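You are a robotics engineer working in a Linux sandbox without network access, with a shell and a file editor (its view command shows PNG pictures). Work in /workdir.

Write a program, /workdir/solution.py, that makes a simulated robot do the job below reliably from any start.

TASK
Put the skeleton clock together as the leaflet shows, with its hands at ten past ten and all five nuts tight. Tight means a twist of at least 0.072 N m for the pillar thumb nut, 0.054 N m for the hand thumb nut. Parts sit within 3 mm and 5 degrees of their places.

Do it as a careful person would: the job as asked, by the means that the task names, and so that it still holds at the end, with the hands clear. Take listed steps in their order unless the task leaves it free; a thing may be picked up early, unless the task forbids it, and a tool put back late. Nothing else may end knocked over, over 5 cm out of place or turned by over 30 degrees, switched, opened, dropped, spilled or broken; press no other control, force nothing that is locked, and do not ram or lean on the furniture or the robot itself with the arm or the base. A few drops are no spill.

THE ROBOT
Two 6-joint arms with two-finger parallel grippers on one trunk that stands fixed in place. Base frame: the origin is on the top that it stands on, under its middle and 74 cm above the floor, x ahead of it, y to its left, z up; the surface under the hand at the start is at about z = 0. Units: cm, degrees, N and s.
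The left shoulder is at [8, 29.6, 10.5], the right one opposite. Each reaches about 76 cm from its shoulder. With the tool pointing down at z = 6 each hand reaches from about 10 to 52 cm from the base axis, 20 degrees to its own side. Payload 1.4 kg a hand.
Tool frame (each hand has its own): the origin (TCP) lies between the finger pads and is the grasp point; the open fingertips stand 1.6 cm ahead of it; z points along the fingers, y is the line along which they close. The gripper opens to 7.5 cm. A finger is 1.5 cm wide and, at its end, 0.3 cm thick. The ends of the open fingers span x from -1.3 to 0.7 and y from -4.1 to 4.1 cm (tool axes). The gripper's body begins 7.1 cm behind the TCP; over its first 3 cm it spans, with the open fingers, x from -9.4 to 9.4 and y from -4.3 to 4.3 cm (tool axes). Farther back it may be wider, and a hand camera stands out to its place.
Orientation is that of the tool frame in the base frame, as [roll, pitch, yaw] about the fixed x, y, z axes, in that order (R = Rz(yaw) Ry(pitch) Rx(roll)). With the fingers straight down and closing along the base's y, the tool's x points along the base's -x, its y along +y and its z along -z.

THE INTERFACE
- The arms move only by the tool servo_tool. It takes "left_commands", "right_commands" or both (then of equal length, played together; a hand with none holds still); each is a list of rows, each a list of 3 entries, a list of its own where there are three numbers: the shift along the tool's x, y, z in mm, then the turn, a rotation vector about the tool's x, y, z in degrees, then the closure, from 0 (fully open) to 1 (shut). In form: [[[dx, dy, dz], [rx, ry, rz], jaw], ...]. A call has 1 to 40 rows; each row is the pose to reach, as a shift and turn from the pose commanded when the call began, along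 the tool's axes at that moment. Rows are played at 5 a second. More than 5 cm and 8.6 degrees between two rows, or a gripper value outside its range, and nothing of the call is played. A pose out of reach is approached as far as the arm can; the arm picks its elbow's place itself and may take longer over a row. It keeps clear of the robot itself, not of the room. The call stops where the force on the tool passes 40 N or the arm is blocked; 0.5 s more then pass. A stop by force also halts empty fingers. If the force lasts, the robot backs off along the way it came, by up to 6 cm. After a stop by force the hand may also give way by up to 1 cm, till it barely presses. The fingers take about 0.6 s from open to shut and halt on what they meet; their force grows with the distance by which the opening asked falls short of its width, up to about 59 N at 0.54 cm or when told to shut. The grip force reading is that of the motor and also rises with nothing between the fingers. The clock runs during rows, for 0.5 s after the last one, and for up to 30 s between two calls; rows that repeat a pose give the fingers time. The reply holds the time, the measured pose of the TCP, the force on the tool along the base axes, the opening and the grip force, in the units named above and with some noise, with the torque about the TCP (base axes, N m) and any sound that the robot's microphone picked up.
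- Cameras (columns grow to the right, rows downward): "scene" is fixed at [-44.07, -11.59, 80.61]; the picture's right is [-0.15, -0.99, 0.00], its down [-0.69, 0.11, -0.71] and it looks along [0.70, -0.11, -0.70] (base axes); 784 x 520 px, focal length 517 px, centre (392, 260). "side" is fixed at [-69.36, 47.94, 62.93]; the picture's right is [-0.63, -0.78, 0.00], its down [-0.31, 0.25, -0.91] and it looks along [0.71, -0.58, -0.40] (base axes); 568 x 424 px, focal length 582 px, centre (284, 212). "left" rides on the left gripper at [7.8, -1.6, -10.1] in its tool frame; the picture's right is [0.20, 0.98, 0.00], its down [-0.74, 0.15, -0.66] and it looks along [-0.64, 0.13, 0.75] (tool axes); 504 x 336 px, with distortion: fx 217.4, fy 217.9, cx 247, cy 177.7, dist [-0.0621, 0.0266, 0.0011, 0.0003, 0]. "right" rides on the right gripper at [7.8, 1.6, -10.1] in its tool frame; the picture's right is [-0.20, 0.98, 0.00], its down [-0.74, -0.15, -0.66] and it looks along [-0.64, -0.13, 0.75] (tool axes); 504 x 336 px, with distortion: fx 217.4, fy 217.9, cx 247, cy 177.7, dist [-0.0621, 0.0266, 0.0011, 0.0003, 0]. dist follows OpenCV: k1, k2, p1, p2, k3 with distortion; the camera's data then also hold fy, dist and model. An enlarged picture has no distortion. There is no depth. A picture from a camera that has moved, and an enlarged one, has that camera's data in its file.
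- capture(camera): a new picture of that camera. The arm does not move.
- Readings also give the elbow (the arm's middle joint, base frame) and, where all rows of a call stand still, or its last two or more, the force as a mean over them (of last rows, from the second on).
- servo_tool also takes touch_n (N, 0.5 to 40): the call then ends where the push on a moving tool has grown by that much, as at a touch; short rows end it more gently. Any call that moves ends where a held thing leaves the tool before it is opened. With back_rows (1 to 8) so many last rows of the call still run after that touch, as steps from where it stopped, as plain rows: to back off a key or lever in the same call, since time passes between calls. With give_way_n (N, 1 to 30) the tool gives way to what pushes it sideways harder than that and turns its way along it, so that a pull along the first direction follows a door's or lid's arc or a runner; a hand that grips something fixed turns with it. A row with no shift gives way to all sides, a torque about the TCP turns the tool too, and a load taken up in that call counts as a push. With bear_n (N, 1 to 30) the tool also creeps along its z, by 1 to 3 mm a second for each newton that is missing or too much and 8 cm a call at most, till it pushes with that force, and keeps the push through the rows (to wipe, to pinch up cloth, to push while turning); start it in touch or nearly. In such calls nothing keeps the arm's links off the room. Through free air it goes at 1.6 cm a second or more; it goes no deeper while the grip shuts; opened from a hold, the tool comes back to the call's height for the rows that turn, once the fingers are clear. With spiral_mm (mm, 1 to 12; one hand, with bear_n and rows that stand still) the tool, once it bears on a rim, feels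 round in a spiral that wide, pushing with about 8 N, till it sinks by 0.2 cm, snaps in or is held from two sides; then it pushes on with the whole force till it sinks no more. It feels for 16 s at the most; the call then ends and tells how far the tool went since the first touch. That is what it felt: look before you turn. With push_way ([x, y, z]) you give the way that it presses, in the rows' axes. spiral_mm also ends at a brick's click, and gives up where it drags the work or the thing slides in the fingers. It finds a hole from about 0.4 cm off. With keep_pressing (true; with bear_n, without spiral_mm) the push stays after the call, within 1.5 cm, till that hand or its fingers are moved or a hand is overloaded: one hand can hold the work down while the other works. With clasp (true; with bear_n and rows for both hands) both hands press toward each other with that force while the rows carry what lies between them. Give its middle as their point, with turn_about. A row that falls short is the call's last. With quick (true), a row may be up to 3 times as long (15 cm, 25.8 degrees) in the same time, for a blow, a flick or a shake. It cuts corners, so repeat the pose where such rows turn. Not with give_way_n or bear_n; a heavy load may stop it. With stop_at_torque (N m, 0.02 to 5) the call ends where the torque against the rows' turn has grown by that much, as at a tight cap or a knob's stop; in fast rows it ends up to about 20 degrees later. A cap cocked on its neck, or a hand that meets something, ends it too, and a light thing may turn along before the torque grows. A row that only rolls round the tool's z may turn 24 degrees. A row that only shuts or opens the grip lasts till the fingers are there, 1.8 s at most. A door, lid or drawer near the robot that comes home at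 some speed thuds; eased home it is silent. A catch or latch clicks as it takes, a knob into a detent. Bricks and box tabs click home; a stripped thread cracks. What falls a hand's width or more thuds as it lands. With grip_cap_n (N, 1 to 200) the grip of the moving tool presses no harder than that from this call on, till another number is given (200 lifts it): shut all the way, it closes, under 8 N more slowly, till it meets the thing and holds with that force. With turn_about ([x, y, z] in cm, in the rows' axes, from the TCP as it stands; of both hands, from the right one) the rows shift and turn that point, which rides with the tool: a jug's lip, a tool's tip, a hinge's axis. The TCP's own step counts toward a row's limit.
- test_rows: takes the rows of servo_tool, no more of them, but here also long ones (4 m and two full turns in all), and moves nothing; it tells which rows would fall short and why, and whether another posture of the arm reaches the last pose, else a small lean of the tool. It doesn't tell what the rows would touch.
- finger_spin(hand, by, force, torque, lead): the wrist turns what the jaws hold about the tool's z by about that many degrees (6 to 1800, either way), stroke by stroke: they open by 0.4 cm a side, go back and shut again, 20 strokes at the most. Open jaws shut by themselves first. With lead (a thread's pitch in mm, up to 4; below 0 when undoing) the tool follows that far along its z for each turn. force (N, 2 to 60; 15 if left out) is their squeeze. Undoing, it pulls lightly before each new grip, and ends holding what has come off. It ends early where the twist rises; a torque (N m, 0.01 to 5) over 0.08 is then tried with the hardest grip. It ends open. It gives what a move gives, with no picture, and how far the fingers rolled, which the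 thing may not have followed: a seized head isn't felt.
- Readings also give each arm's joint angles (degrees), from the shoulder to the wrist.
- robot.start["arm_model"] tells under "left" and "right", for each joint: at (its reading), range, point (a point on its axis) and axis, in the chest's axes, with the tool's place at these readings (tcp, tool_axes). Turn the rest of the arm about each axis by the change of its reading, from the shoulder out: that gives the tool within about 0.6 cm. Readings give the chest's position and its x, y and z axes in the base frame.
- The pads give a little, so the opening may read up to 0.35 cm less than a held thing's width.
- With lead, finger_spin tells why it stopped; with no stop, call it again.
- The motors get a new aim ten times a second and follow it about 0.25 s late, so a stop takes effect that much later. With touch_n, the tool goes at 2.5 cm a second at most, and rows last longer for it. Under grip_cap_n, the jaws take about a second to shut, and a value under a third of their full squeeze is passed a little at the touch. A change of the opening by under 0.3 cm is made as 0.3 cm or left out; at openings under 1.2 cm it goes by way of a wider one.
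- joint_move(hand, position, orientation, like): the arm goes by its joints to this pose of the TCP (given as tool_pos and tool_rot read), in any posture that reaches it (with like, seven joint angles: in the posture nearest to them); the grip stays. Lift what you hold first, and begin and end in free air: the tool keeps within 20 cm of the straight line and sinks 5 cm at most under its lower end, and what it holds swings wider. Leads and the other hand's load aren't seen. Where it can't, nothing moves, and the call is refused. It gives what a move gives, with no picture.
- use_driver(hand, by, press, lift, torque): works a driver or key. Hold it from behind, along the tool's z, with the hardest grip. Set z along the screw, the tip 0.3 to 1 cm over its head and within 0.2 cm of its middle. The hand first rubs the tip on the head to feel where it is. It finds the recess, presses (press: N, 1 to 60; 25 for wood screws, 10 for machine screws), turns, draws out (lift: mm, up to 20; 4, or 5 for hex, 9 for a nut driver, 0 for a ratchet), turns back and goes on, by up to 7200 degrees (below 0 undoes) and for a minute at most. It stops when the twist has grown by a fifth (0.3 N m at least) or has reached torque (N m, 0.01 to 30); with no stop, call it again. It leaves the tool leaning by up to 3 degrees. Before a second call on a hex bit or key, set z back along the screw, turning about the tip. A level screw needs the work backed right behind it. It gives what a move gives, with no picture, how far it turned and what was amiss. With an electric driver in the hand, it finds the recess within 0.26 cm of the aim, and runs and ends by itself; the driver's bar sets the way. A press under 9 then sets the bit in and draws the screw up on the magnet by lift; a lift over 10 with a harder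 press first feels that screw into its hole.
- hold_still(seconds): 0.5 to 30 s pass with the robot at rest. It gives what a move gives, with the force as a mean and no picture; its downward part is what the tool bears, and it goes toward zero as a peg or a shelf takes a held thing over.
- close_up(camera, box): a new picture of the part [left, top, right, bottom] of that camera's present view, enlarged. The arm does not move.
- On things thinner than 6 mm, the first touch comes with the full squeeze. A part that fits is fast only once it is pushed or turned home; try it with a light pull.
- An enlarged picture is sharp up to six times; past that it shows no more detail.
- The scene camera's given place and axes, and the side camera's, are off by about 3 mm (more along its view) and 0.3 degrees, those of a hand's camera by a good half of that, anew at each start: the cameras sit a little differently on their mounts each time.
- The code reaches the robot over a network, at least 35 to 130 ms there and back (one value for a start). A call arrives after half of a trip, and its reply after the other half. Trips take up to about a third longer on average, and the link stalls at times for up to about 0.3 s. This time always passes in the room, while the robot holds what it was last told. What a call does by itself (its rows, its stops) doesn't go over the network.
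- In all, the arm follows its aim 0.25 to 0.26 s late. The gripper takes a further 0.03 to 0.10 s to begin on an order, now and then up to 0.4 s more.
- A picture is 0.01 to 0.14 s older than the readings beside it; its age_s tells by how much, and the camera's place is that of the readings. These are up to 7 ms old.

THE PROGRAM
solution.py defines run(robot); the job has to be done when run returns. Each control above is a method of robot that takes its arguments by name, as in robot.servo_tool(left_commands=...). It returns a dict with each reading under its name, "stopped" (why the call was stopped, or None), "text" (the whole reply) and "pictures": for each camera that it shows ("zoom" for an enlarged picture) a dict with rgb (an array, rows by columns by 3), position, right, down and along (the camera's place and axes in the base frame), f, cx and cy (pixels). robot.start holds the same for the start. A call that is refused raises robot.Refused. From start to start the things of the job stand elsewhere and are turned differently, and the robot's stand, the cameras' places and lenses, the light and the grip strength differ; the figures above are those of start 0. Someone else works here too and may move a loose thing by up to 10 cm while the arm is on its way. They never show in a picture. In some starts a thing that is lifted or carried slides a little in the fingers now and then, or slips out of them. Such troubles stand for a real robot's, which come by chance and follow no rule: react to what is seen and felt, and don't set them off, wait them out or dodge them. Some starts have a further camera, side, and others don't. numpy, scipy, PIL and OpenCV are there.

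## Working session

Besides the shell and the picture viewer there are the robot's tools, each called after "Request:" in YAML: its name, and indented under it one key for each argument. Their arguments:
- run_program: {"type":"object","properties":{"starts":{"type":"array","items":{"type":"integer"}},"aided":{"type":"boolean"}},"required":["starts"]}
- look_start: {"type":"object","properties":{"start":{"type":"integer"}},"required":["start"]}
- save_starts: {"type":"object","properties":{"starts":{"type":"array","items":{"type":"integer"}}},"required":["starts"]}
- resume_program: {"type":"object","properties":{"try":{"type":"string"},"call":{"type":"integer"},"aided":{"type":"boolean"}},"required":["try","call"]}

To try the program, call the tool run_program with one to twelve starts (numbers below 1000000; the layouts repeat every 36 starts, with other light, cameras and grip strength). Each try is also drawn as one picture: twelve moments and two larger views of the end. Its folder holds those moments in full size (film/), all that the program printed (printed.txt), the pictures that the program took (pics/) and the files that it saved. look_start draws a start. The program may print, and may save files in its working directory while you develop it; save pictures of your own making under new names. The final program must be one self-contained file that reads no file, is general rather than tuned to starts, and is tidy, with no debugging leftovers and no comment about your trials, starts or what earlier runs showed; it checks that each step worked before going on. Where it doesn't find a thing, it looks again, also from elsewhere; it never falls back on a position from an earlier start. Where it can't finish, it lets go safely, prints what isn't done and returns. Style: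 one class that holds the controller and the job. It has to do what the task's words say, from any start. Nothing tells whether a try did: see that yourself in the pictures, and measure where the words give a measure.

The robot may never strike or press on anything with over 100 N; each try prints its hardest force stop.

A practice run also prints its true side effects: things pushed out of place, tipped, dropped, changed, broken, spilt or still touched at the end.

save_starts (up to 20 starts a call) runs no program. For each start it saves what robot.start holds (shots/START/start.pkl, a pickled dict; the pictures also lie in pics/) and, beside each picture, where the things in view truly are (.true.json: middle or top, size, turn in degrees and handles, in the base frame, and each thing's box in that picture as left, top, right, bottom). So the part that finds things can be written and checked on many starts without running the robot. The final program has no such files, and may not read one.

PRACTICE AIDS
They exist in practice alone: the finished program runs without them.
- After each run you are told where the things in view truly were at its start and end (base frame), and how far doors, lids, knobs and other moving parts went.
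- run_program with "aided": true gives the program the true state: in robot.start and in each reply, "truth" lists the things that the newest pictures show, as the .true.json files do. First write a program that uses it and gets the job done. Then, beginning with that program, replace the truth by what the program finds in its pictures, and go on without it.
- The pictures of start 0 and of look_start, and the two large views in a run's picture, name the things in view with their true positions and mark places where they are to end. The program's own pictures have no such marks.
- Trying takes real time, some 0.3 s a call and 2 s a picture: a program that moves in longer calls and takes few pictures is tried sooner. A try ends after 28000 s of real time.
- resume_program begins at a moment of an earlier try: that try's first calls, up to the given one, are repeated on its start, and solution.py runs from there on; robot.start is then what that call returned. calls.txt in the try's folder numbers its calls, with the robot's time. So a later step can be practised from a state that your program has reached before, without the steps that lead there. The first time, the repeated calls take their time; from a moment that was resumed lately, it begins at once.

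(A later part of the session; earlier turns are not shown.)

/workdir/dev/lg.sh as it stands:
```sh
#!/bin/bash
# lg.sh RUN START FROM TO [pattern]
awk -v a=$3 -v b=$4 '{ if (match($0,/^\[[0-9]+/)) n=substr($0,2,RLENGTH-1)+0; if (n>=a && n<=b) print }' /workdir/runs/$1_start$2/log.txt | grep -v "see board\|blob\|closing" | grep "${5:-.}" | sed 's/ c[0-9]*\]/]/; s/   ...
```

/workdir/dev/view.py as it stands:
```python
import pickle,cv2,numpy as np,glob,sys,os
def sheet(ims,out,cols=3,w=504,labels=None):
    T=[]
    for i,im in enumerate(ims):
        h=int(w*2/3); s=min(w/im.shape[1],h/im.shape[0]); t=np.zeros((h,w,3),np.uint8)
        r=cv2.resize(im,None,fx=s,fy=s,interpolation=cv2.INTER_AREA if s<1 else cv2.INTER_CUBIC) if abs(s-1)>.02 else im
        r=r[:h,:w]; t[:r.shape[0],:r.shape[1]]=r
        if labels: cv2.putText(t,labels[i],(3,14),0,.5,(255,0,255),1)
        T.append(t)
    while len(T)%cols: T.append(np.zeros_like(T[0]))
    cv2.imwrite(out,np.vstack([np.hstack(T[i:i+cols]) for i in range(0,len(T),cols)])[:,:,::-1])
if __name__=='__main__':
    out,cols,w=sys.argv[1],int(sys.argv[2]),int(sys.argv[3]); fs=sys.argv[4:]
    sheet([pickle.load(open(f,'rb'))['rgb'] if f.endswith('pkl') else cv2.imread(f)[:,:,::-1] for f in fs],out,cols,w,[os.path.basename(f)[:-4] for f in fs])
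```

```bash
cd /workdir; cat src/60_look.py; cat src/30_shapes.py
```

```text
    # ------------------------------------------------------------ looking

    def lens(self, camera):
        """The whole field of a fixed camera (by name) or of an arm's."""
        if not isinstance(camera, Arm):
            return self.lenses[camera]
        self.lenses[camera.name].frame = camera.camera(camera.joints)
        return self.lenses[camera.name]

    def shoot(self, camera, box=(0, 0, 1, 1), skip=()):
        """A picture of that part of the camera's field, with what may hide things in it."""
        lens, arm = self.lens(camera), camera if isinstance(camera, Arm) else None
        reply = self.call("close_up", camera=arm.name if arm else camera, box=(box * np.tile(lens.size, 2)).tolist())
        view = View(reply["pictures"]["zoom"], lens.frame)
        if arm:
            arm.read = arm.solve(arm.stand @ view.told @ inverse(arm.mount))
            view.frame = arm.camera(arm.joints)
        view.hidden = self.bodies([arm, *skip]) + ([(fingers(arm.width), arm.tool)] if arm else [])
        return view

    def snap(self, camera, points, skip=(), margin=0.5):
        """An enlarged picture of these points."""
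        lens = self.lens(camera)
        places = np.clip(lens.project(points) / lens.size, 0, 1)
        low, high = places.min(0), places.max(0)
        half = np.clip(((high - low) / 2 + margin * lens.scale(np.mean(points, 0)) / lens.size).max(), 1 / 12, 0.5)
        middle = np.clip((low + high) / 2, half, 1 - half)
        return self.shoot(camera, np.clip([*(middle - half), *(middle + half)], 0, 1), skip)

    def slope_of(self, arm, at):
        """How a pose that the arm's camera tells depends on what is being learnt, and its covariance from the joints' play."""
        slope, first, sway = np.zeros((6, 42)), 18 * self.arms.index(arm), arm.sway(arm.joints, at)
        slope[:, first:first + 18] = sway
        return slope, PLAY ** 2 * sway[:, :6] @ sway[:, :6].T

    def doubt_of(self, arm, at):
        slope, play = self.slope_of(arm, at)
        return slope @ self.doubt @ slope.T + play

    def learn(self, miss, slope, noise):
        """A Kalman step for both arms' joint offsets, camera mounts and stands and for the backboard's pose."""
        gain = self.doubt @ slope.T @ np.linalg.inv(slope @ self.doubt @ slope.T + noise)
        step = gain @ miss
        for arm, (offset, shift, stand) in zip(self.arms, step[:36].reshape(2, 3, 6)):
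            arm.offset, arm.shift, arm.stand = arm.offset + offset, arm.shift + shift, nudged(np.eye(4), stand) @ arm.stand
        self.doubt = self.doubt - gain @ slope @ self.doubt
        self.place_board(nudged(self.board.at, step[36:]))

    def place_board(self, at):
        for part in self.parts:
            if part.seated:
                part.at = at @ inverse(self.board.at) @ part.at
        self.board.at = at

    def find(self, view, solid, at, spread, turns=(0.0,), pivot=None):
        """The best fit (pose, covariance, share of edges found) near a pose that is known as `spread` says.

        The search starts from these turns about the pivot's z axis, or else about the upright.
        """
        pivot = pose(carry(at, solid.middle)) if pivot is None else pivot
        reach = 3 * np.sqrt(np.linalg.eigvalsh(spread[:3, :3])[-1])
        guesses = [at]
        if reach > 0.45:
            grain = min(max(solid.radius / 25, 0.06), 0.25)
            turned = [pivot @ pose(axes=rz(turn)) @ inverse(pivot) @ at for turn in turns]
            guesses = [guess for _, guess in slide(view, solid, turned, reach, grain=grain)]
            reach = 0.25 + 0.07 * solid.radius * (reach > 2)
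        fits = [fit([view], solid, guess, spread, max(reach, 0.2), mean=at) for guess in guesses]
        best = max(fits, key=lambda f: f[2], default=(at, spread, 0.0))
        turn = self.read_dial(view, best[0]) if solid is DIAL else 0.0
        return fit([view], solid, best[0] @ pose(axes=rz(turn)), spread, 0.15) if abs(turn) > 0.04 else best

    def read_dial(self, view, at):
        """How much farther the dial is turned than this pose has it, by its numerals; 0 if they can't be read."""
        points = carry(at, DIAL_RING.reshape(-1, 3))
        pixels = view.project(points)
        seen = (view.inside(pixels) & unhidden(view.frame[:3, 3], points, view.hidden, -0.2)).reshape(DIAL_INK.shape)
        tones = np.tile(view.sample(pixels.reshape(*DIAL_INK.shape, 2))[..., 0], 3)
        ink = cv2.morphologyEx(tones, cv2.MORPH_BLACKHAT, np.ones((7, 7)))
        ink = (ink / (cv2.blur(cv2.dilate(ink.max(0)[None], np.ones((1, 31))), (15, 1)) + 0.1))[:, 360:720]
        ink = (ink - (ink * seen).sum() / (seen.sum() + 1)) * seen
        match = np.fft.irfft(np.fft.rfft(ink) * np.conj(np.fft.rfft(DIAL_INK))).sum(0)
        return wrap(np.radians(match.argmax())) * (match.max() > 0.35 * np.linalg.norm(ink) * np.linalg.norm(DIAL_INK))

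    def see_fingers(self, arm):
        """Learn how the camera sits from where it sees the fingertips."""
        solid = fingers(arm.width)
        view = self.snap(arm, carry(arm.tool, [(x, y, z) for x, z in ((0, 1.5), (-2, -2)) for y in (-2.5, 2.5)]))
        view.hidden = []
        seen, spread, found = self.find(view, solid, arm.tool, loose(0.2, tilt=0.4))
        if found > 0.4:
            slope = self.slope_of(arm, seen)[0] * (np.arange(42) % 18 // 6 == 1)
            self.learn(gap(seen, arm.tool), slope, 2 * spread + loose(0.02, tilt=1.0))
        return found

    def see_board(self, arm):
        """The backboard's pose as the arm's camera sees it from here, or None; the calibration learns from it."""
        slope, play = self.slope_of(arm, self.board.at)
        slope[:, 36:] = -np.eye(6)
        spread = slope @ self.doubt @ slope.T + play + loose(0.06, tilt=0.1, turn=0.4)
        dial = [part for part in self.parts if part.solid is DIAL and part.seated]
        solid, turns = BOARD_WITH_DIAL if dial else BOARD, int(33 * np.sqrt(spread[5, 5]))
        view = self.snap(arm, carry(self.board.at, BOARD.corners), [self.board, *dial], 3 * np.sqrt(spread.diagonal()[:3].max()))
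        seen, spread, found = self.find(view, solid, self.board.at, spread, 0.07 * np.arange(-turns, turns + 1))
        self.note("board", view, solid, seen, found, gap(self.board.at, seen))
        if found < 0.45:
            return None
        first = 18 * self.arms.index(arm)
        self.doubt[36:, 36:] += loose(0.015, 0, 0, 0.07)
        self.doubt[first:first + 6, first:first + 6] += np.eye(6) * np.radians(0.02) ** 2
        self.learn(gap(seen, self.board.at), slope, 4 * spread + loose(0.02, tilt=0.08) + play)
        return arm.camera(arm.joints) @ inverse(view.frame) @ seen

    def outlooks(self, arm, target, distance, count, margin=3.0, floor=FLOOR):
        """Joint angles, well apart, from which the arm's camera sees the target from about that far."""
        n = 3000
        joints = self.random.uniform(LOWEST + 0.08, HIGHEST - 0.08, (n, 6))
        toward = np.arctan2(*(target - arm.base)[1::-1])
        joints[:, 0], joints[:, 1], joints[:, 4:] = toward + joints[:, 0] / 4, self.random.uniform(-0.6, 1.0, n), joints[:, 4:] * [0.35, 0.45]
        joints[:, 2:4] = self.random.uniform([-1.0, -1.2], [0.8, -0.12], (n, 2))
        cameras = arm.camera(joints)
        local = np.einsum("nji,nj->ni", cameras[:, :3, :3], target - cameras[:, :3, 3])
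        away = np.linalg.norm(local, axis=1)
        steep = (cameras[:, 2, 3] - target[2]) / away
        cost = 3 * np.abs(np.log(away / distance)) + 4 * np.maximum(0.7 - steep, 0) + 0.3 * np.abs(joints - arm.joints).max(1)
        good = (np.abs(local[:, 0]) < 0.55 * local[:, 2]) & (np.abs(local[:, 1] + 0.3 * local[:, 2]) < 0.17 * local[:, 2]) & (arm.slack(joints) > 3)
        good &= arm.place(joints)[:, 2, 3] > floor + margin + TIP
        order = np.flatnonzero(good)[np.argsort(cost[good])][:80]
        if len(order):
            order = order[self.clearance(arm, joints[order], arm.width, FLOOR, laden=True) > margin]
        chosen = []
        for _ in range(min(count, len(order))):
            apart = np.min([np.linalg.norm(joints[order] - other, axis=1) for other in chosen] or [0 * order], 0)
            chosen.append(joints[order[np.argmax(1.5 * apart - cost[order])]])
        return chosen

    def visits(self, target, distance, floor=FLOOR):
        """Take the arms, the nearer one first, to places from which they see the target; yields the arm at each."""
        for arm in sorted(self.arms, key=lambda arm: np.linalg.norm(arm.base - target)):
            self.make_way(arm)
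            for joints in self.outlooks(arm, target, distance, 2, floor=floor):
                if self.get_to(arm, joints):
                    yield arm

    def calibrate(self, arm):
        """Learn the arm's errors and its camera's place from views of the backboard."""
        self.set_jaws(arm, 3.0)
        views = [joints for away in (27, 40) for joints in self.outlooks(arm, self.board.at[:3, 3] + 3 * UP, away, 4, margin=3.9)]
        for i, joints in enumerate(views):
            if self.get_to(arm, joints, 3.5 if i == 0 else 2.5):
                if i < 2:
                    self.see_fingers(arm)
                self.see_board(arm)

    def watch_board(self, arm):
        """As see_board, but looking ever wider if the backboard has been moved."""
        for slack in (0, 0.7, 4.0):
            self.doubt[36:, 36:] += loose(slack, 0, 0, 6 * slack)
            seen = self.see_board(arm)
            if seen is not None:
                return seen
        self.board.sure = False
        raise Trouble("the backboard is not where it was")

    def see_part(self, arm, part, afresh=False):
        """Look at a loose part where it is believed to be; `afresh` also asks whether it leans or lies."""
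        solid, spread = part.solid, part.spread + self.doubt_of(arm, part.at)
        view = self.snap(arm, carry(part.at, solid.corners), [part], 0.3 + 3 * np.sqrt(spread.diagonal()[:3].max()))
        seen, known, found = self.find(view, solid, part.at, spread, SWINGS if spread[5, 5] > 0.08 ** 2 else (0,))
        score = support(view, solid, seen)
        if afresh and score < 0.5:
            for other, _, at, _ in self.recognise(view, view.project(carry(part.at, part.points)), [solid], False):
                if other > max(score, 0.3):
                    score, seen, known = other, at, solid.leeway(at, 0.3, 0.3) / 4
        self.note(part.name, view, solid, seen, (found, score), gap(part.at, seen))
        if score < 0.22 + 0.1 * afresh and found < 0.5:
            self.lose(part, "is not where it was")
        part.at, part.spread = solid.squared(seen), known + loose(0.03, tilt=0.2)

    def see_held(self, arm, slack=0.1):
        """Look how the held part sits in the fingers, more widely if it seems to have slid; False if it isn't seen."""
        part, pads, fits = arm.held, arm.tool @ pose((0, 0, 1)), []
        view = self.snap(arm, carry(part.at, part.solid.corners), [part], 0.8)
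        for slid, tipped, turns in ((slack, 0.3 * slack, 0), (0.3, 0.12, 0), (0.4, 0.3, 4)):
            spread = passed_on(np.diag([slid, 0.03, slid, 0.012, tipped, 0.2 * slid * part.keyed + 1e-3]) ** 2, pads, part.at)
            seen, _, found = self.find(view, part.solid, part.at, spread, 0.13 * np.arange(-turns, turns + 1), pads @ pose(axes=rx(np.pi / 2)))
            fits.append((found - 0.04 * len(fits), seen))
            if max(f[0] for f in fits) > part.likeness - 0.06 * len(fits):
                break
        found, seen = max(fits, key=lambda f: f[0])
        self.note("held", view, part.solid, seen, (found, len(fits)), gap(part.at, seen))
        if found > 0.3:
            part.at, part.likeness, arm.grasp = seen, found, inverse(arm.tool) @ seen
        return found > 0.3

    def see_seated(self, arm, part, board, height=0.0):
        """How far the part on its pin is from its seat, in the board's axes."""
        seat = board @ part.seat
        view = self.snap(arm, carry(seat, part.solid.corners), [part], 0.8)
        spread = loose(0.03, 0.16, 3.0 if part.solid is MINUTE_HAND else 0.5, 6 * part.keyed)
        seen, _, found = self.find(view, part.solid, shifted(seat, UP * height), spread, SWINGS if part.keyed else (0,))
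        self.note("seated", view, part.solid, seen, (found, support(view, part.solid, seen)), gap(seat, seen))
        return gap(part.seat, inverse(board) @ seen) if found > 0.36 else None

    def lose(self, part, why):
        """Forget where the part is, but for the place round which to search."""
        part.near, part.at, part.seated = part.at[:3, 3] * [1, 1, 0], None, False
        raise Trouble(f"the {part.name} {why}")

    def note(self, *_):
        pass


# ---------------------------------------------------------------- the kit and its surroundings

def tube(bottom, top, radius, stuff, edges, bore=0.0, at=(0.0, 0.0)):
    return (*at, bottom, top, radius, bore, stuff, edges)


def mirrored(half):
    return list(half) + [(-x, y) for x, y in reversed(half)]


def wheel(level, radius, inner, stuff, height, pinion):
    """A spoked wheel with a pinion on a steel tube that ends in a hub."""
    return Solid([tube(0, level, 0.49, "steel", "bs"), tube(pinion, pinion + 0.55, 0.66, "steel", "TB"),
                  tube(level, level + 0.18, radius, stuff, "TBh", inner),
                  tube(level - 0.05, height, 0.6, "steel", "tsh", 0.24)])


def clock_hand(collar, bore, neck, spade, tip):
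    """A collar with a blade along y; neck, spade and tip are (half width, y) of the blade."""
    return Solid([tube(0, 0.8, collar, "black", "tbsh", bore)],
                 [slab(mirrored([(0.19, collar - 0.05), neck]), 0, 0.08, "black"),
                  slab(mirrored([neck, spade, tip]), 0, 0.08, "black")])


def thumb_nut(radius, height, stuff):
    return Solid([tube(0.07, height - 0.08, radius - 0.015, stuff, "TBs"), tube(0, height, radius - 0.08, stuff, "th", 0.28)])


def numerals(ring):
    """How much ink the dial has at these points of its face."""
    face = np.zeros((240, 240), np.uint8)
    for hour in range(1, 13):
        figure, (x, y) = np.zeros((40, 60), np.uint8), 119.5 + 88 * (rz(hour * np.pi / 6) @ (0, -1, 0))[:2]
        cv2.putText(figure, str(hour), (30 - 10 * len(str(hour)), 30), cv2.FONT_HERSHEY_COMPLEX, 1.0, 255)
        face |= cv2.warpAffine(figure, np.array([[0.7, 0, x - 20.6], [0, 0.95, y - 19]]), face.shape)
    places = (ring[..., :2] * [20, -20] + 119.5).astype(np.float32)
    ink = cv2.remap(cv2.GaussianBlur(face.astype(np.float32), (0, 0), 1.2), places, None, cv2.INTER_LINEAR)
    return ink - ink.mean(1, keepdims=True)


PILLARS = [(-6.2, -4.2), (6.2, -4.2), (5.0, 4.2), (-5.0, 4.2)]
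PINS = {"barrel": (-3.23, -0.79), "copper": (2.72, 1.31), "anchor": (-1.70, 3.33), "escape": (0.90, 3.33)}
DIAL_PINS = [(-4.4, -1.4), (4.4, -1.4), (0.0, 4.3)]
MINUTE_PIN = (1.96, -1.4)
WASHER, PILLAR_TOP, PIN_TOP, STUD_TOP, ARBOR_TOP = 2.6, 7.1, 5.2, 8.3, 12.7

BOARD = Solid(
    [tube(2.45, PILLAR_TOP, 0.42, "brass", "tbs", at=p) for p in PILLARS]
    + [tube(PILLAR_TOP, STUD_TOP - 0.05, 0.21, "steel", "Tbs", at=p) for p in PILLARS]
    + [tube(2.45, WASHER, 0.51, "steel", "t", at=p) for p in [(0, 0), *PINS.values()]]
    + [tube(WASHER, PIN_TOP - 0.05, 0.2, "steel", "Tbs", at=p) for p in PINS.values()]
    + [tube(WASHER, ARBOR_TOP, 0.2, "steel", "Tbs")],
    [slab(mirrored([(6.97, -7.42), (8.92, -5.47), (8.92, 5.47), (6.97, 7.42)]), 0.4, 2.1, "wood", "TB"),
     slab(mirrored([(7.2, -5.2), (7.2, -2.0), (5.8, 5.4)]), 2.1, 2.45, "brass"),
     bar(-1.71, 1.71, -6.8, -5.77, 2.1, 2.15, "brass")])

BARREL = Solid([tube(0, 0.33, 2.77, "brass", "TB"), tube(0.33, 1.72, 2.29, "brass", "Tbs"),
                tube(1.72, 2.8, 0.6, "brass", "tbsh", 0.24)])
LARGE_WHEEL = wheel(2.12, 2.46, 1.97, "brass", 3.5, 0.0)
COPPER_WHEEL = wheel(2.62, 2.16, 1.67, "copper", 3.8, 2.0)
ESCAPE_WHEEL = wheel(3.12, 1.47, 1.07, "steel", 4.3, 2.5)
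ANCHOR = Solid(
    [tube(0, 3.05, 0.49, "steel", "bs"), tube(3.05, 4.3, 0.6, "steel", "tsh", 0.24)],
    [slab([(x, side * y) for x, y in outline], 3.11, 3.35, "blue", "tb") for side in (1, -1) for outline in
     ([(0.25, 0.6), (1.09, 1.64), (1.3, 1.31), (0.45, 0.27)], [(1.09, 1.64), (1.5, 1.64), (1.65, 1.25), (1.3, 1.31)])],
    rolls=np.radians([-22, 22]))
PLATE = Solid(
    [tube(0.3, 1.22, 0.69, "brass", "tbsh", 0.27), tube(0.3, 1.22, 0.44, "brass", "tbs", at=MINUTE_PIN),
     tube(1.22, 2.26, 0.2, "steel", "Ts", at=MINUTE_PIN)]
    + [tube(0.3, 1.17, 0.2, "steel", "Tbs", at=p) for p in DIAL_PINS]
    + [tube(0.29, 0.3, 0.3, "hole", "t", at=p) for p in PILLARS],
    [bar(-6.9, 6.9, -4.9, -3.5, 0.05, 0.29, "brass", "tB"), bar(-5.7, 5.7, 3.5, 4.9, 0.05, 0.29, "brass", "tB"),
     bar(-0.8, 0.8, -3.5, 3.5, 0.05, 0.29, "brass", "tB")]
    + [bar(side * x0, side * x1, y0, y1, 0.05, 0.29, "brass", "tB") for side in (1, -1)
       for x0, x1, y0, y1 in ((5.0, 5.7, -3.5, 3.5), (0.8, 5.0, -2.0, -0.8))])
CANNON = Solid([tube(0, 0.4, 0.73, "steel", "TB"), tube(0.4, 2.7, 0.43, "steel", "tbsh", 0.25)])
MINUTE_WHEEL = Solid([tube(0, 0.2, 1.79, "brass", "TBh", 1.265), tube(0, 1.3, 0.67, "steel", "Tsh", 0.24)])
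HOUR_WHEEL = Solid([tube(0, 0.2, 1.86, "brass", "TBh", 1.36), tube(0, 1.4, 0.84, "brass", "tbs"),
                    tube(1.4, 2.2, 0.64, "brass", "Tsh", 0.45)])
DIAL = Solid([tube(1.7, 2.48, 5.78, "brass", "Tbs", 3.4), tube(2.48, 2.5, 5.68, "paper", "th", 3.46)]
             + [tube(0, 1.7, 0.52, "brass", "bs", at=p) for p in DIAL_PINS],
             [block(bar(4, 5, 0, 1, 2, 2.4, "brass")[0], "brass",
                    [(rz(a) @ (5.25, y, 2.5), rz(a) @ (5.6, y, 2.5), 1.0) for a in np.arange(12) * np.pi / 6 for y in (-0.04, 0.04)])])
DIAL_RING = np.array([rz(np.radians(np.arange(360))) @ (radius, 0, 2.5) for radius in np.linspace(3.75, 5.1, 16)])
DIAL_INK = numerals(DIAL_RING)
BOARD_WITH_DIAL = Solid(BOARD.tubes + [(x, y, lo + PILLAR_TOP + 0.22, hi + PILLAR_TOP + 0.22, *rest)
                                       for x, y, lo, hi, *rest in DIAL.tubes[:2]], BOARD.blocks)
HOUR_HAND = clock_hand(0.94, 0.67, (0.14, 2.59), (0.43, 2.91), (0.06, 3.89))
MINUTE_HAND = clock_hand(0.69, 0.24, (0.12, 3.72), (0.25, 4.0), (0.03, 5.41))
PILLAR_NUT = thumb_nut(0.8, 0.9, "brass")
HAND_NUT = thumb_nut(0.65, 1.0, "steel")

BOARD_FACE = np.array([(-8.5, -7, 2.1), (8.5, -7, 2.1), (8.5, 7, 2.1), (-8.5, 7, 2.1)])
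PEG_FACE = np.array([(-11.5, -10.8, 1), (11.5, -10.8, 1), (11.5, 10.8, 1), (-11.5, 10.8, 1)])
LEAFLET_FACE = np.array([(-21.2, -9.65, 0.25), (21.2, -9.65, 0.25), (21.2, 5.5, 26.2), (-21.2, 5.5, 26.2)])
LEAFLET = Solid([], [block([*LEAFLET_FACE, *(LEAFLET_FACE + (0, 0.3, -0.2))], "paper",
                           [(LEAFLET_FACE[i - 1], LEAFLET_FACE[i], 1.0) for i in range(4)]),
                     block([(x, y, z) for x in (-20, 20) for y, z in ((-9, 0), (10, 0), (5.6, 25))], "paper")])
PEG_BOARD = Solid([tube(1.0, 1.8, 0.15, "steel", "Ts", at=(7.6 * i, 7.2 * j)) for i in (-1, 0, 1) for j in (-1, 0, 1)],
                  [bar(-11.5, 11.5, -10.8, 10.8, 0, 1.0, "wood", "tB")])
REST_OF_BENCH = Solid([], [bar(-150, -72, -42, 12, 0, 8, "other"), bar(-150, -80, -10, 12, 0, 27, "other")])
ARM_BASE = Solid([tube(0, 20, 5.3, "robot", "")], [bar(-4, 4, -10.2, 10.2, 0, 0.6, "robot", "")])
KEPT_CLEAR = Solid([tube(0, 20, 5.9, "robot", "")], [bar(-5.4, 5.4, -12.2, 12.2, 0, 2.5, "robot", "")])
CAMERA_POST = Balls(np.array([(0, 0, 1.0), (-11, 0, 66), *np.linspace((0, 0, 3), (-16, 0, 54), 20),
                              *np.linspace((-16, 0, 57), (-16, 0, 70), 5)]), np.array([6.5, 6] + [2.8] * 25))


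class Thing:
    """A shape and the belief about where it is."""

    def __init__(self, name, solid):
        self.name, self.solid = name, solid
        self.at, self.spread, self.sure = None, None, True


class Part(Thing):
    """A part of the kit.

    `seat` is its place on the backboard, and `gates` are the heights above that at which it meets a
    pin or pipe. `hold` is the width where it is gripped and the lowest height for the fingertips.
    `bearing` is the turn about its pin that it needs, if any; `twist` is what makes a nut tight.
    """

    def __init__(self, name, solid, place, level, tops, hold, bearing=None, twist=None):
        super().__init__(name, solid)
        self.seat = pose((*place, level), rz(np.radians(bearing or 0.0)))
        self.gates, (self.girth, self.low), self.width = [top - level for top in tops], hold, hold[0]
        self.keyed, self.twist = bearing is not None, twist
        self.seated, self.tight, self.near, self.likeness, self.fumbles, self.balks = False, False, None, 1.0, 0, 0
        self.points = solid.outline(np.array([30.0, 0, 30]), 1.0)[0]

    @property
    def yaws(self):
        """Yaws about its axis to grip it at; if it is tipped, some of them have the fingers closing level."""
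        return YAWS + np.arctan2(self.at[2, 1], self.at[2, 0]) * (lean(self.at) > 40)

    @property
    def done(self):
        return self.seated and (self.tight or not self.twist)


def kit():
    """The parts in the leaflet's order."""
    plate, bush = PILLAR_TOP + 0.3, PILLAR_TOP + 1.22
    return [
        Part("barrel", BARREL, PINS["barrel"], WASHER, [PIN_TOP], (1.2, 1.8)),
        Part("large wheel", LARGE_WHEEL, (0, 0), WASHER, [ARBOR_TOP], (1.2, 2.35)),
        Part("copper wheel", COPPER_WHEEL, PINS["copper"], WASHER, [PIN_TOP], (1.2, 2.85)),
        Part("anchor", ANCHOR, PINS["anchor"], WASHER, [PIN_TOP], (1.2, 3.35), bearing=0),
        Part("escape wheel", ESCAPE_WHEEL, PINS["escape"], WASHER, [PIN_TOP], (1.2, 3.35)),
        Part("front plate", PLATE, (0, 0), PILLAR_TOP, [ARBOR_TOP, STUD_TOP], (1.4, 0.3), bearing=0),
        *[Part(f"pillar nut {i + 1}", PILLAR_NUT, place, plate, [STUD_TOP], (1.6, 0.05), twist=0.072)
          for i, place in enumerate(PILLARS)],
        Part("minute wheel", MINUTE_WHEEL, MINUTE_PIN, bush, [PILLAR_TOP + 2.4], (1.2, 0.25)),
        Part("cannon pinion", CANNON, (0, 0), bush, [ARBOR_TOP], (0.86, 1.5)),
        Part("hour wheel", HOUR_WHEEL, (0, 0), bush + 0.5, [ARBOR_TOP, bush + 2.7], (1.7, 0.4)),
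        Part("dial", DIAL, (0, 0), plate, [PILLAR_TOP + 1.3], (2.4, 1.4), bearing=0),
        Part("hour hand", HOUR_HAND, (0, 0), bush + 1.9, [ARBOR_TOP, bush + 2.7], (1.9, 0.05), bearing=55),
        Part("minute hand", MINUTE_HAND, (0, 0), bush + 2.7, [ARBOR_TOP], (1.4, 0.05), bearing=-60),
        Part("hand nut", HAND_NUT, (0, 0), bush + 3.5, [ARBOR_TOP], (1.3, 0.05), twist=0.054),
    ]
```

```bash
cd /workdir; W=150 dev/lg.sh 046 88 1414 1700 | grep -v "held\|  see " | cut -c1-190 | head -90
```

```text
[1414 t2468] see minute hand [0.74 0.75] [ 0.01 -0.01 -0.01 -0.59 0.02 0.04]
[1414 t2468] miss [-0.02 -0.02 0.12]
[1415 t2469] width 1.27 33.8
[1420 t2479] off [ 0.02 0.3 5.04 -0.05 -0.25 -0.61] [-2.6, -3.1, -2.1]
[1423 t2482] off [ 0.06 0.03 2.86 0.22 -0.63 -0.68] [3.5, 2.2, 2.7]
[1426 t2486] off [ 0.02 0.03 2.23 0.37 0. -0.39] [3.4, 3.9, 1.2]
[1429 t2488] off [-0.02 -0.05 1.58 0.57 0.38 0.02] [2.6, 2.7, 2.7]
[1433 t2494] off [-0.01 0.14 1.5 1.03 0.21 -0.53] [-2.8, -2.8, -2.6]
[1434 t2496] missed the pin 1
[1437 t2499] off [ 0.24 -0.09 2. 0.05 -0. -0.34] [3.4, 2.3, 1.7]
[1440 t2501] off [ 0.17 -0.02 1.58 0.32 0.19 -0.12] [3.6, 2.9, 2.4]
[1444 t2507] off [ 0.06 0.07 1.55 0.73 0.5 -0.13] [-3.0, -2.5, -0.8]
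[1448 t2512] off [-0.02 0.1 1.45 0.88 0.48 -0.34] [-3.2, -2.7, -1.4]
[1449 t2514] missed the pin 2
[1452 t2518] off [-0.03 0.1 1.99 -0.02 0.1 -0.27] [4.3, 2.5, 2.6]
[1455 t2520] off [-0.05 0.13 1.19 0.11 0.12 -0.06] [3.6, 2.1, 1.7]
[1458 t2522] off [-0.09 0.14 -0.06 0.61 0.54 0.3 ] [3.0, 1.9, 0.9]
[1462 t2525] see seated [0.55 0.65] [ 0.04 -0.01 0.05 6.31 3.46 -0.16]
[1462 t2525] RESULT minute hand [ 0.01 0.04 0.05 -2.98 6.55 -0.17]
[1462 t2525] KEEP 1462
[1462 t2525] plan hand nut 1.3 right True [38.33 1.72 11.82] 24.0 [ -2.73 25.95 8.4 -57.48 0.79 2.29] [ 45.63 27.62 -21.6 -29.37 1.71 2.73]
[1464 t2530] see hand nut [0.57 0.53] [-0.19 -0.33 0.06 0.22 0.7 -0.06]
[1466 t2534] see hand nut [0.57 0.52] [ 0.02 0.3 -0.06 0.72 0.35 0.28]
[1466 t2534] miss [ 0.12 0.36 -1.51]
[1468 t2537] see hand nut [0.54 0.58] [-0.11 0.02 0.12 0.62 0.14 -0.09]
[1468 t2537] miss [-0.2 -0.1 -0.68]
[1470 t2541] see hand nut [0.49 0.52] [ 0.13 -0.03 -0.1 0.07 0.11 0.02]
[1470 t2541] miss [ 0.18 -0.05 -0.95]
[1472 t2544] see hand nut [0.55 0.59] [-0.08 0.03 0.03 0.47 0.18 -0.07]
[1472 t2544] miss [-0.16 0.11 -0.77]
[1474 t2548] see hand nut [0.5 0.56] [ 0.03 -0.01 0.01 0.52 0.16 -0.07]
[1474 t2548] miss [ 0.06 0.02 -0.67]
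[1476 t2550] see hand nut [0.53 0.57] [-0.13 0.02 0.07 0.33 0.26 -0.07]
[1476 t2550] miss [-0. 0.02 0.07]
[1477 t2551] width 1.2 31.4
[1482 t2559] off [0. 0.1 4.21 0.32 0.12 0.46] [-2.3, -3.6, -3.0]
[1485 t2562] off [ 0.11 -0.09 1.85 0.01 0.27 0.15] [2.7, 2.6, 2.7]
[1488 t2566] off [-0.04 -0.03 1.17 0.16 0. 0.26] [2.5, 3.4, 2.2]
[1491 t2568] off [ 0.02 0.07 0.71 0.56 -0.14 0.52] [2.3, 2.6, 1.7]
[1495 t2574] off [ 0.02 0.1 0.56 0.03 -0.26 0.24] [4.5, 2.8, 1.0]
[1499 t2577] see seated [0.57 0.68] [ 0.03 -0.05 0.59 0.68 1.19 0. ]
[1499 t2577] RESULT hand nut [ 0.05 0.02 0.59 -1.14 0.76 0. ]
[1499 t2577] span right [ 20. 185. 80.]
[1505 t2585] see seated [0.61 0.77] [ 0.08 -0.02 0.54 0.8 1.02 0. ]
[1508 t2590] straddle [-0.08 -0.11 0.42] 3
[1509 t2592] width 1.16 25.0
[1510 t2599] stroke 0.54 0 False -0.1 104.95 0.76 [0.09, -0.04, 0.05] [-1.6, -4.0, -0.7] 1.12 [0.12 0.06 0.27]
[1514 t2604] see seated [0.61 0.77] [0.1 0. 0.52 0.71 1.15 0. ]
[1514 t2604] straddle [-0.12 -0.32 -0.05] 0
[1515 t2606] width 1.18 28.2
[1516 t2613] stroke 0.52 0 False -0.1 105.28 0.67 [-0.04, -0.06, 0.02] [-2.8, -4.0, -0.7] 1.12 [-0.36 0.12 -0.27]
[1520 t2618] see seated [0.59 0.77] [ 0.11 -0.02 0.5 0.76 1.13 -0. ]
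[1520 t2618] straddle [-0.03 -0.1 0.04] 0
[1521 t2619] width 1.2 26.1
[1522 t2627] stroke 0.5 0 False -0.1 105.11 0.66 [-0.01, 0.03, 0.03] [-2.3, -3.5, -1.2] 1.14 [-0.1 0.08 -0.28]
[1526 t2632] see seated [0.59 0.81] [ 0.1 -0.03 0.46 0.71 0.34 0. ]
[1526 t2632] straddle [-0.07 -0.16 0.08] 0
[1527 t2634] width 1.2 28.4
[1528 t2642] stroke 0.46 0 False -0.1 104.98 0.8 [-0.01, -0.03, 0.03] [-1.1, -3.3, -0.5] 1.2 [-0.12 0.07 -0.2 ]
[1532 t2646] see seated [0.63 0.79] [ 0.13 -0.03 0.43 0.7 -0.37 0. ]
[1532 t2646] straddle [-0.05 -0.11 -0.03] 0
[1533 t2648] width 1.18 26.8
[1534 t2656] stroke 0.43 0 False -0.1 104.72 1.15 [-0.08, 0.07, 0.05] [-2.1, -3.1, 0.3] 1.12 [-0.14 0.08 -0.28]
[1538 t2661] see seated [0.55 0.78] [ 0.1 -0.02 0.38 -0.06 0.33 -0. ]
[1538 t2661] straddle [-0.07 -0.1 -0.14] 0
[1539 t2663] width 1.18 28.1
[1540 t2671] stroke 0.38 0 False -0.1 104.86 0.89 [-0.03, 0.0, 0.04] [-0.4, -0.1, 2.2] 1.12 [-0.16 0.06 -0.49]
[1544 t2676] see seated [0.56 0.77] [ 0.09 -0.02 0.34 -0.03 0.62 -0. ]
[1544 t2676] straddle [-0.08 -0.08 -0.11] 0
[1545 t2678] width 1.2 23.0
[1546 t2685] stroke 0.34 0 False -0.1 104.88 0.92 [-0.01, 0.01, 0.04] [-1.3, -4.0, 0.2] 1.18 [-0.09 0.06 -0.28]
[1550 t2690] see seated [0.58 0.75] [ 0.12 -0.02 0.34 -0.1 -0.29 -0. ]
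[1550 t2690] straddle [-0.06 -0.22 0.01] 0
[1551 t2692] width 1.2 26.4
[1552 t2698] stroke 0.34 0 False -0.1 104.9 1.04 [-0.02, 0.0, 0.07] [-2.0, -4.2, -0.5] 1.2 [-0.18 0.04 -0.23]
[1556 t2703] see seated [0.54 0.77] [ 0.11 -0.02 0.33 -0.06 0.31 -0. ]
[1556 t2703] straddle [-0.01 -0.09 -0.02] 0
[1557 t2705] width 1.12 26.6
[1558 t2712] stroke 0.33 0 False -0.1 104.54 1.24 [-0.06, 0.0, 0.06] [-2.9, -4.0, -0.6] 1.12 [-0.07 0.08 -0.25]
[1562 t2717] see seated [0.54 0.69] [ 0.07 -0. 0.29 0.19 1.44 0. ]
[1562 t2717] straddle [ 0.03 -0.16 -0.09] 0
[1563 t2719] width 1.2 27.8
[1564 t2726] stroke 0.29 0 False -0.1 105.05 0.68 [0.04, 0.0, 0.05] [-1.8, -2.7, 0.6] 1.12 [-0.1 0.08 -0.3 ]
[1568 t2731] see seated [0.54 0.69] [ 0.11 -0.02 0.28 -0.04 0.31 -0. ]
[1568 t2731] straddle [-0. -0.2 -0.16] 0
[1569 t2734] width 1.2 28.1
[1570 t2741] stroke 0.28 0 False -0.1 104.74 1.11 [0.03, -0.02, 0.03] [-2.2, -3.8, -0.4] 1.18 [-0.27 0.08 -0.36]
[1574 t2746] see seated [0.57 0.69] [ 0.09 -0.02 0.27 0.08 0.93 0. ]
[1574 t2746] straddle [-0.08 -0.16 -0.05] 0
[1575 t2748] width 1.2 28.0
```

```bash
cd /workdir; W=150 dev/lg.sh 046 88 1460 1700 | grep  "see seated" | cut -c1-190 | head -60
```

```text
[1462 t2525] see seated [0.55 0.65] [ 0.04 -0.01 0.05 6.31 3.46 -0.16]
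[1499 t2577] see seated [0.57 0.68] [ 0.03 -0.05 0.59 0.68 1.19 0. ]
[1505 t2585] see seated [0.61 0.77] [ 0.08 -0.02 0.54 0.8 1.02 0. ]
[1514 t2604] see seated [0.61 0.77] [0.1 0. 0.52 0.71 1.15 0. ]
[1520 t2618] see seated [0.59 0.77] [ 0.11 -0.02 0.5 0.76 1.13 -0. ]
[1526 t2632] see seated [0.59 0.81] [ 0.1 -0.03 0.46 0.71 0.34 0. ]
[1532 t2646] see seated [0.63 0.79] [ 0.13 -0.03 0.43 0.7 -0.37 0. ]
[1538 t2661] see seated [0.55 0.78] [ 0.1 -0.02 0.38 -0.06 0.33 -0. ]
[1544 t2676] see seated [0.56 0.77] [ 0.09 -0.02 0.34 -0.03 0.62 -0. ]
[1550 t2690] see seated [0.58 0.75] [ 0.12 -0.02 0.34 -0.1 -0.29 -0. ]
[1556 t2703] see seated [0.54 0.77] [ 0.11 -0.02 0.33 -0.06 0.31 -0. ]
[1562 t2717] see seated [0.54 0.69] [ 0.07 -0. 0.29 0.19 1.44 0. ]
[1568 t2731] see seated [0.54 0.69] [ 0.11 -0.02 0.28 -0.04 0.31 -0. ]
[1574 t2746] see seated [0.57 0.69] [ 0.09 -0.02 0.27 0.08 0.93 0. ]
[1580 t2761] see seated [0.56 0.69] [ 0.08 -0.02 0.24 0.05 1. -0. ]
[1586 t2773] see seated [0.57 0.69] [ 0.1 -0.02 0.21 0.09 0.6 0. ]
[1592 t2788] see seated [0.57 0.69] [ 0.08 -0.01 0.19 0.05 0.79 -0. ]
[1598 t2801] see seated [0.55 0.69] [ 0.1 -0.02 0.16 0.04 0.3 0. ]
[1605 t2817] see seated [0.55 0.69] [ 0.12 -0.02 0.13 -0.02 0.27 -0. ]
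[1611 t2832] see seated [0.56 0.67] [ 0.05 -0. 0.11 0.19 1.58 0. ]
[1617 t2846] see seated [0.54 0.69] [ 0.09 -0.02 0.11 -0.05 0.36 -0. ]
[1623 t2859] see seated [0.56 0.68] [ 0.08 -0.02 0.07 0.01 0.92 -0. ]
[1630 t2874] see seated [0.56 0.65] [ 0.08 -0.01 0.04 -0.03 0.9 -0. ]
[1637 t2887] see seated [0.57 0.63] [ 0.09 -0.02 0.04 0.1 0.56 0. ]
[1647 t2906] see seated [0.56 0.63] [ 0.08 -0.01 0.03 0.09 0.65 0. ]
[1658 t2920] see seated [0.53 0.63] [ 0.07 -0.01 0.02 0.09 0.92 0. ]
[1664 t2932] see seated [0.56 0.64] [ 0.09 -0.02 0.02 0.15 0.72 -0. ]
[1673 t2946] see seated [0.57 0.64] [ 0.08 -0.01 0.03 0.13 0.9 -0. ]
[1679 t2959] see seated [0.54 0.63] [ 0.09 -0.02 0.03 -0. 0.75 -0. ]
[1688 t2970] see seated [0.57 0.65] [ 0.08 -0.02 0.03 0.17 0.64 -0. ]
[1693 t2982] see seated [0.66 0.64] [-0.01 0.01 -0.08 0.05 -0.27 -0.42]
[1696 t2984] see seated [0.37 0.39] [ 0.08 -0.01 0.92 0.49 3.74 -10.64]
```

```bash
cd /workdir; W=170 dev/lg.sh 046 88 1600 1700 | grep "stroke\|straddle\|TROU\|span" | cut -c1-190; ls runs/046_start88/o | awk -F. '$1>=1455' | grep jpg | tr '\n' ' '
```

```text
[1601 t2812] stroke 0.16 0 False -0.27 105.04 0.66 [0.04, 0.05, 0.06] [-1.2, -1.7, 0.5] 1.18 [-0. 0.08 0.05]
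[1605 t2817] straddle [-0.08 -0.22 0.06] 0
[1607 t2827] stroke 0.13 0 False -0.27 104.84 0.96 [-0.03, -0.01, 0.03] [-2.2, -3.9, -0.1] 1.12 [-0.18 0.09 -0.21]
[1611 t2832] straddle [-0.11 -0.21 0.06] 0
[1613 t2841] stroke 0.11 0 False -0.27 104.9 0.92 [0.04, 0.02, 0.02] [-0.9, -2.6, 0.3] 1.12 [-0.1 0.04 -0.23]
[1617 t2846] straddle [-0.07 -0.21 -0.08] 0
[1619 t2854] stroke 0.11 0 False -0.27 104.91 0.92 [-0.01, 0.02, 0.03] [-3.4, -4.8, -0.7] 1.18 [-0.2 0.09 -0.38]
[1623 t2859] straddle [-0.09 -0.09 0.09] 0
[1626 t2869] stroke 0.07 0 False -0.27 104.63 1.19 [-0.02, 0.02, 0.02] [-3.2, -4.0, -0.7] 1.2 [-0.06 0.07 -0.17]
[1630 t2874] straddle [-0.12 -0.16 0.06] 0
[1633 t2882] stroke 0.04 0 False -0.27 104.55 1.27 [-0.02, -0.04, 0.07] [-2.1, -3.8, 0.4] 1.12 [-0.11 0.04 -0.19]
[1640 t2892] straddle [ 0.02 -0.06 0.29] 3
[1643 t2901] stroke 0.04 0 False -0.14 104.69 1.02 [0.05, -0.02, 0.05] [-2.5, -4.4, 0.3] 1.27 [0.12 0.04 0.34]
[1650 t2911] straddle [-0.06 0.03 -0.31] 3
[1654 t2917] stroke 0.03 1 False -0.22 23.44 -0.07 [0.0, -0.01, -0.02] [0.0, -0.4, 0.2] 1.12 [-0.11 0.08 -0.25]
[1658 t2920] straddle [ 0.01 -0.06 -0.11] 0
[1660 t2928] stroke 0.02 1 True -0.22 39.22 1.46 [-0.01, 0.05, 0.18] [2.2, 1.3, 0.7] 1.12 [-0.19 0.15 -0.41]
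[1664 t2932] straddle [-0.01 0.01 -0.04] 0
[1669 t2942] stroke 0.02 1 False -0.22 84.25 0.43 [-0.01, 0.0, 0.03] [0.5, -0.6, 0.1] 1.12 [-0.21 0.04 -0.27]
[1673 t2946] straddle [-0.08 -0.13 -0.09] 0
[1675 t2955] stroke 0.03 1 True -0.22 39.18 1.49 [0.0, 0.06, 0.12] [3.3, 2.0, 1.2] 1.12 [-0.24 0.13 -0.45]
[1679 t2959] straddle [ 0.03 -0.16 -0.01] 0
[1684 t2966] stroke 0.03 2 False -0.22 39.1 0.69 [-0.01, 0.01, 0.1] [0.6, -0.1, 0.2] 1.12 [-0.16 0.07 -0.34]
1455.jpg 1457.jpg 1458.jpg 1461.jpg 1462.jpg 1464.jpg 1466.jpg 1468.jpg 1470.jpg 1472.jpg 1474.jpg 1476.jpg 1479.jpg 1481.jpg 1482.jpg 1484.jpg 1485.jpg 1487.jpg 1488.jpg 1490.jpg 1491.jpg 1494.jpg 1495.jpg 1498.jpg 1499.jpg 1501.jpg 1504.jpg 1505.jpg 1513.jpg 1514.jpg 1519.jpg 1520.jpg 1525.jpg 1526.jpg 1531.jpg 1532.jpg 1537.jpg 1538.jpg 1543.jpg 1544.jpg 1549.jpg 1550.jpg 1555.jpg 1556.jpg 1561.jpg 1562.jpg 1567.jpg 1568.jpg 1573.jpg 1574.jpg 1579.jpg 1580.jpg 1585.jpg 1586.jpg 1591.jpg 1592.jpg 1597.jpg 1598.jpg 1604.jpg 1605.jpg 1610.jpg 1611.jpg 1616.jpg 1617.jpg 1622.jpg 1623.jpg 1629.jpg 1630.jpg 1636.jpg 1637.jpg 1646.jpg 1647.jpg 1657.jpg 1658.jpg 1663.jpg 1664.jpg 1672.jpg 1673.jpg 1678.jpg 1679.jpg 1687.jpg 1688.jpg 1692.jpg 1693.jpg 1695.jpg 1696.jpg 
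```

```bash
cd /workdir; o=runs/046_start88/o; python3 dev/view.py tmp/a.png 4 400 $o/1461.jpg $o/1462.jpg $o/1498.jpg $o/1549.jpg $o/1604.jpg $o/1636.jpg $o/1646.jpg $o/1657.jpg $o/1663.jpg $o/1672.jpg $o/1678.jpg $o/1687.jpg
```

```text
(no output)
```

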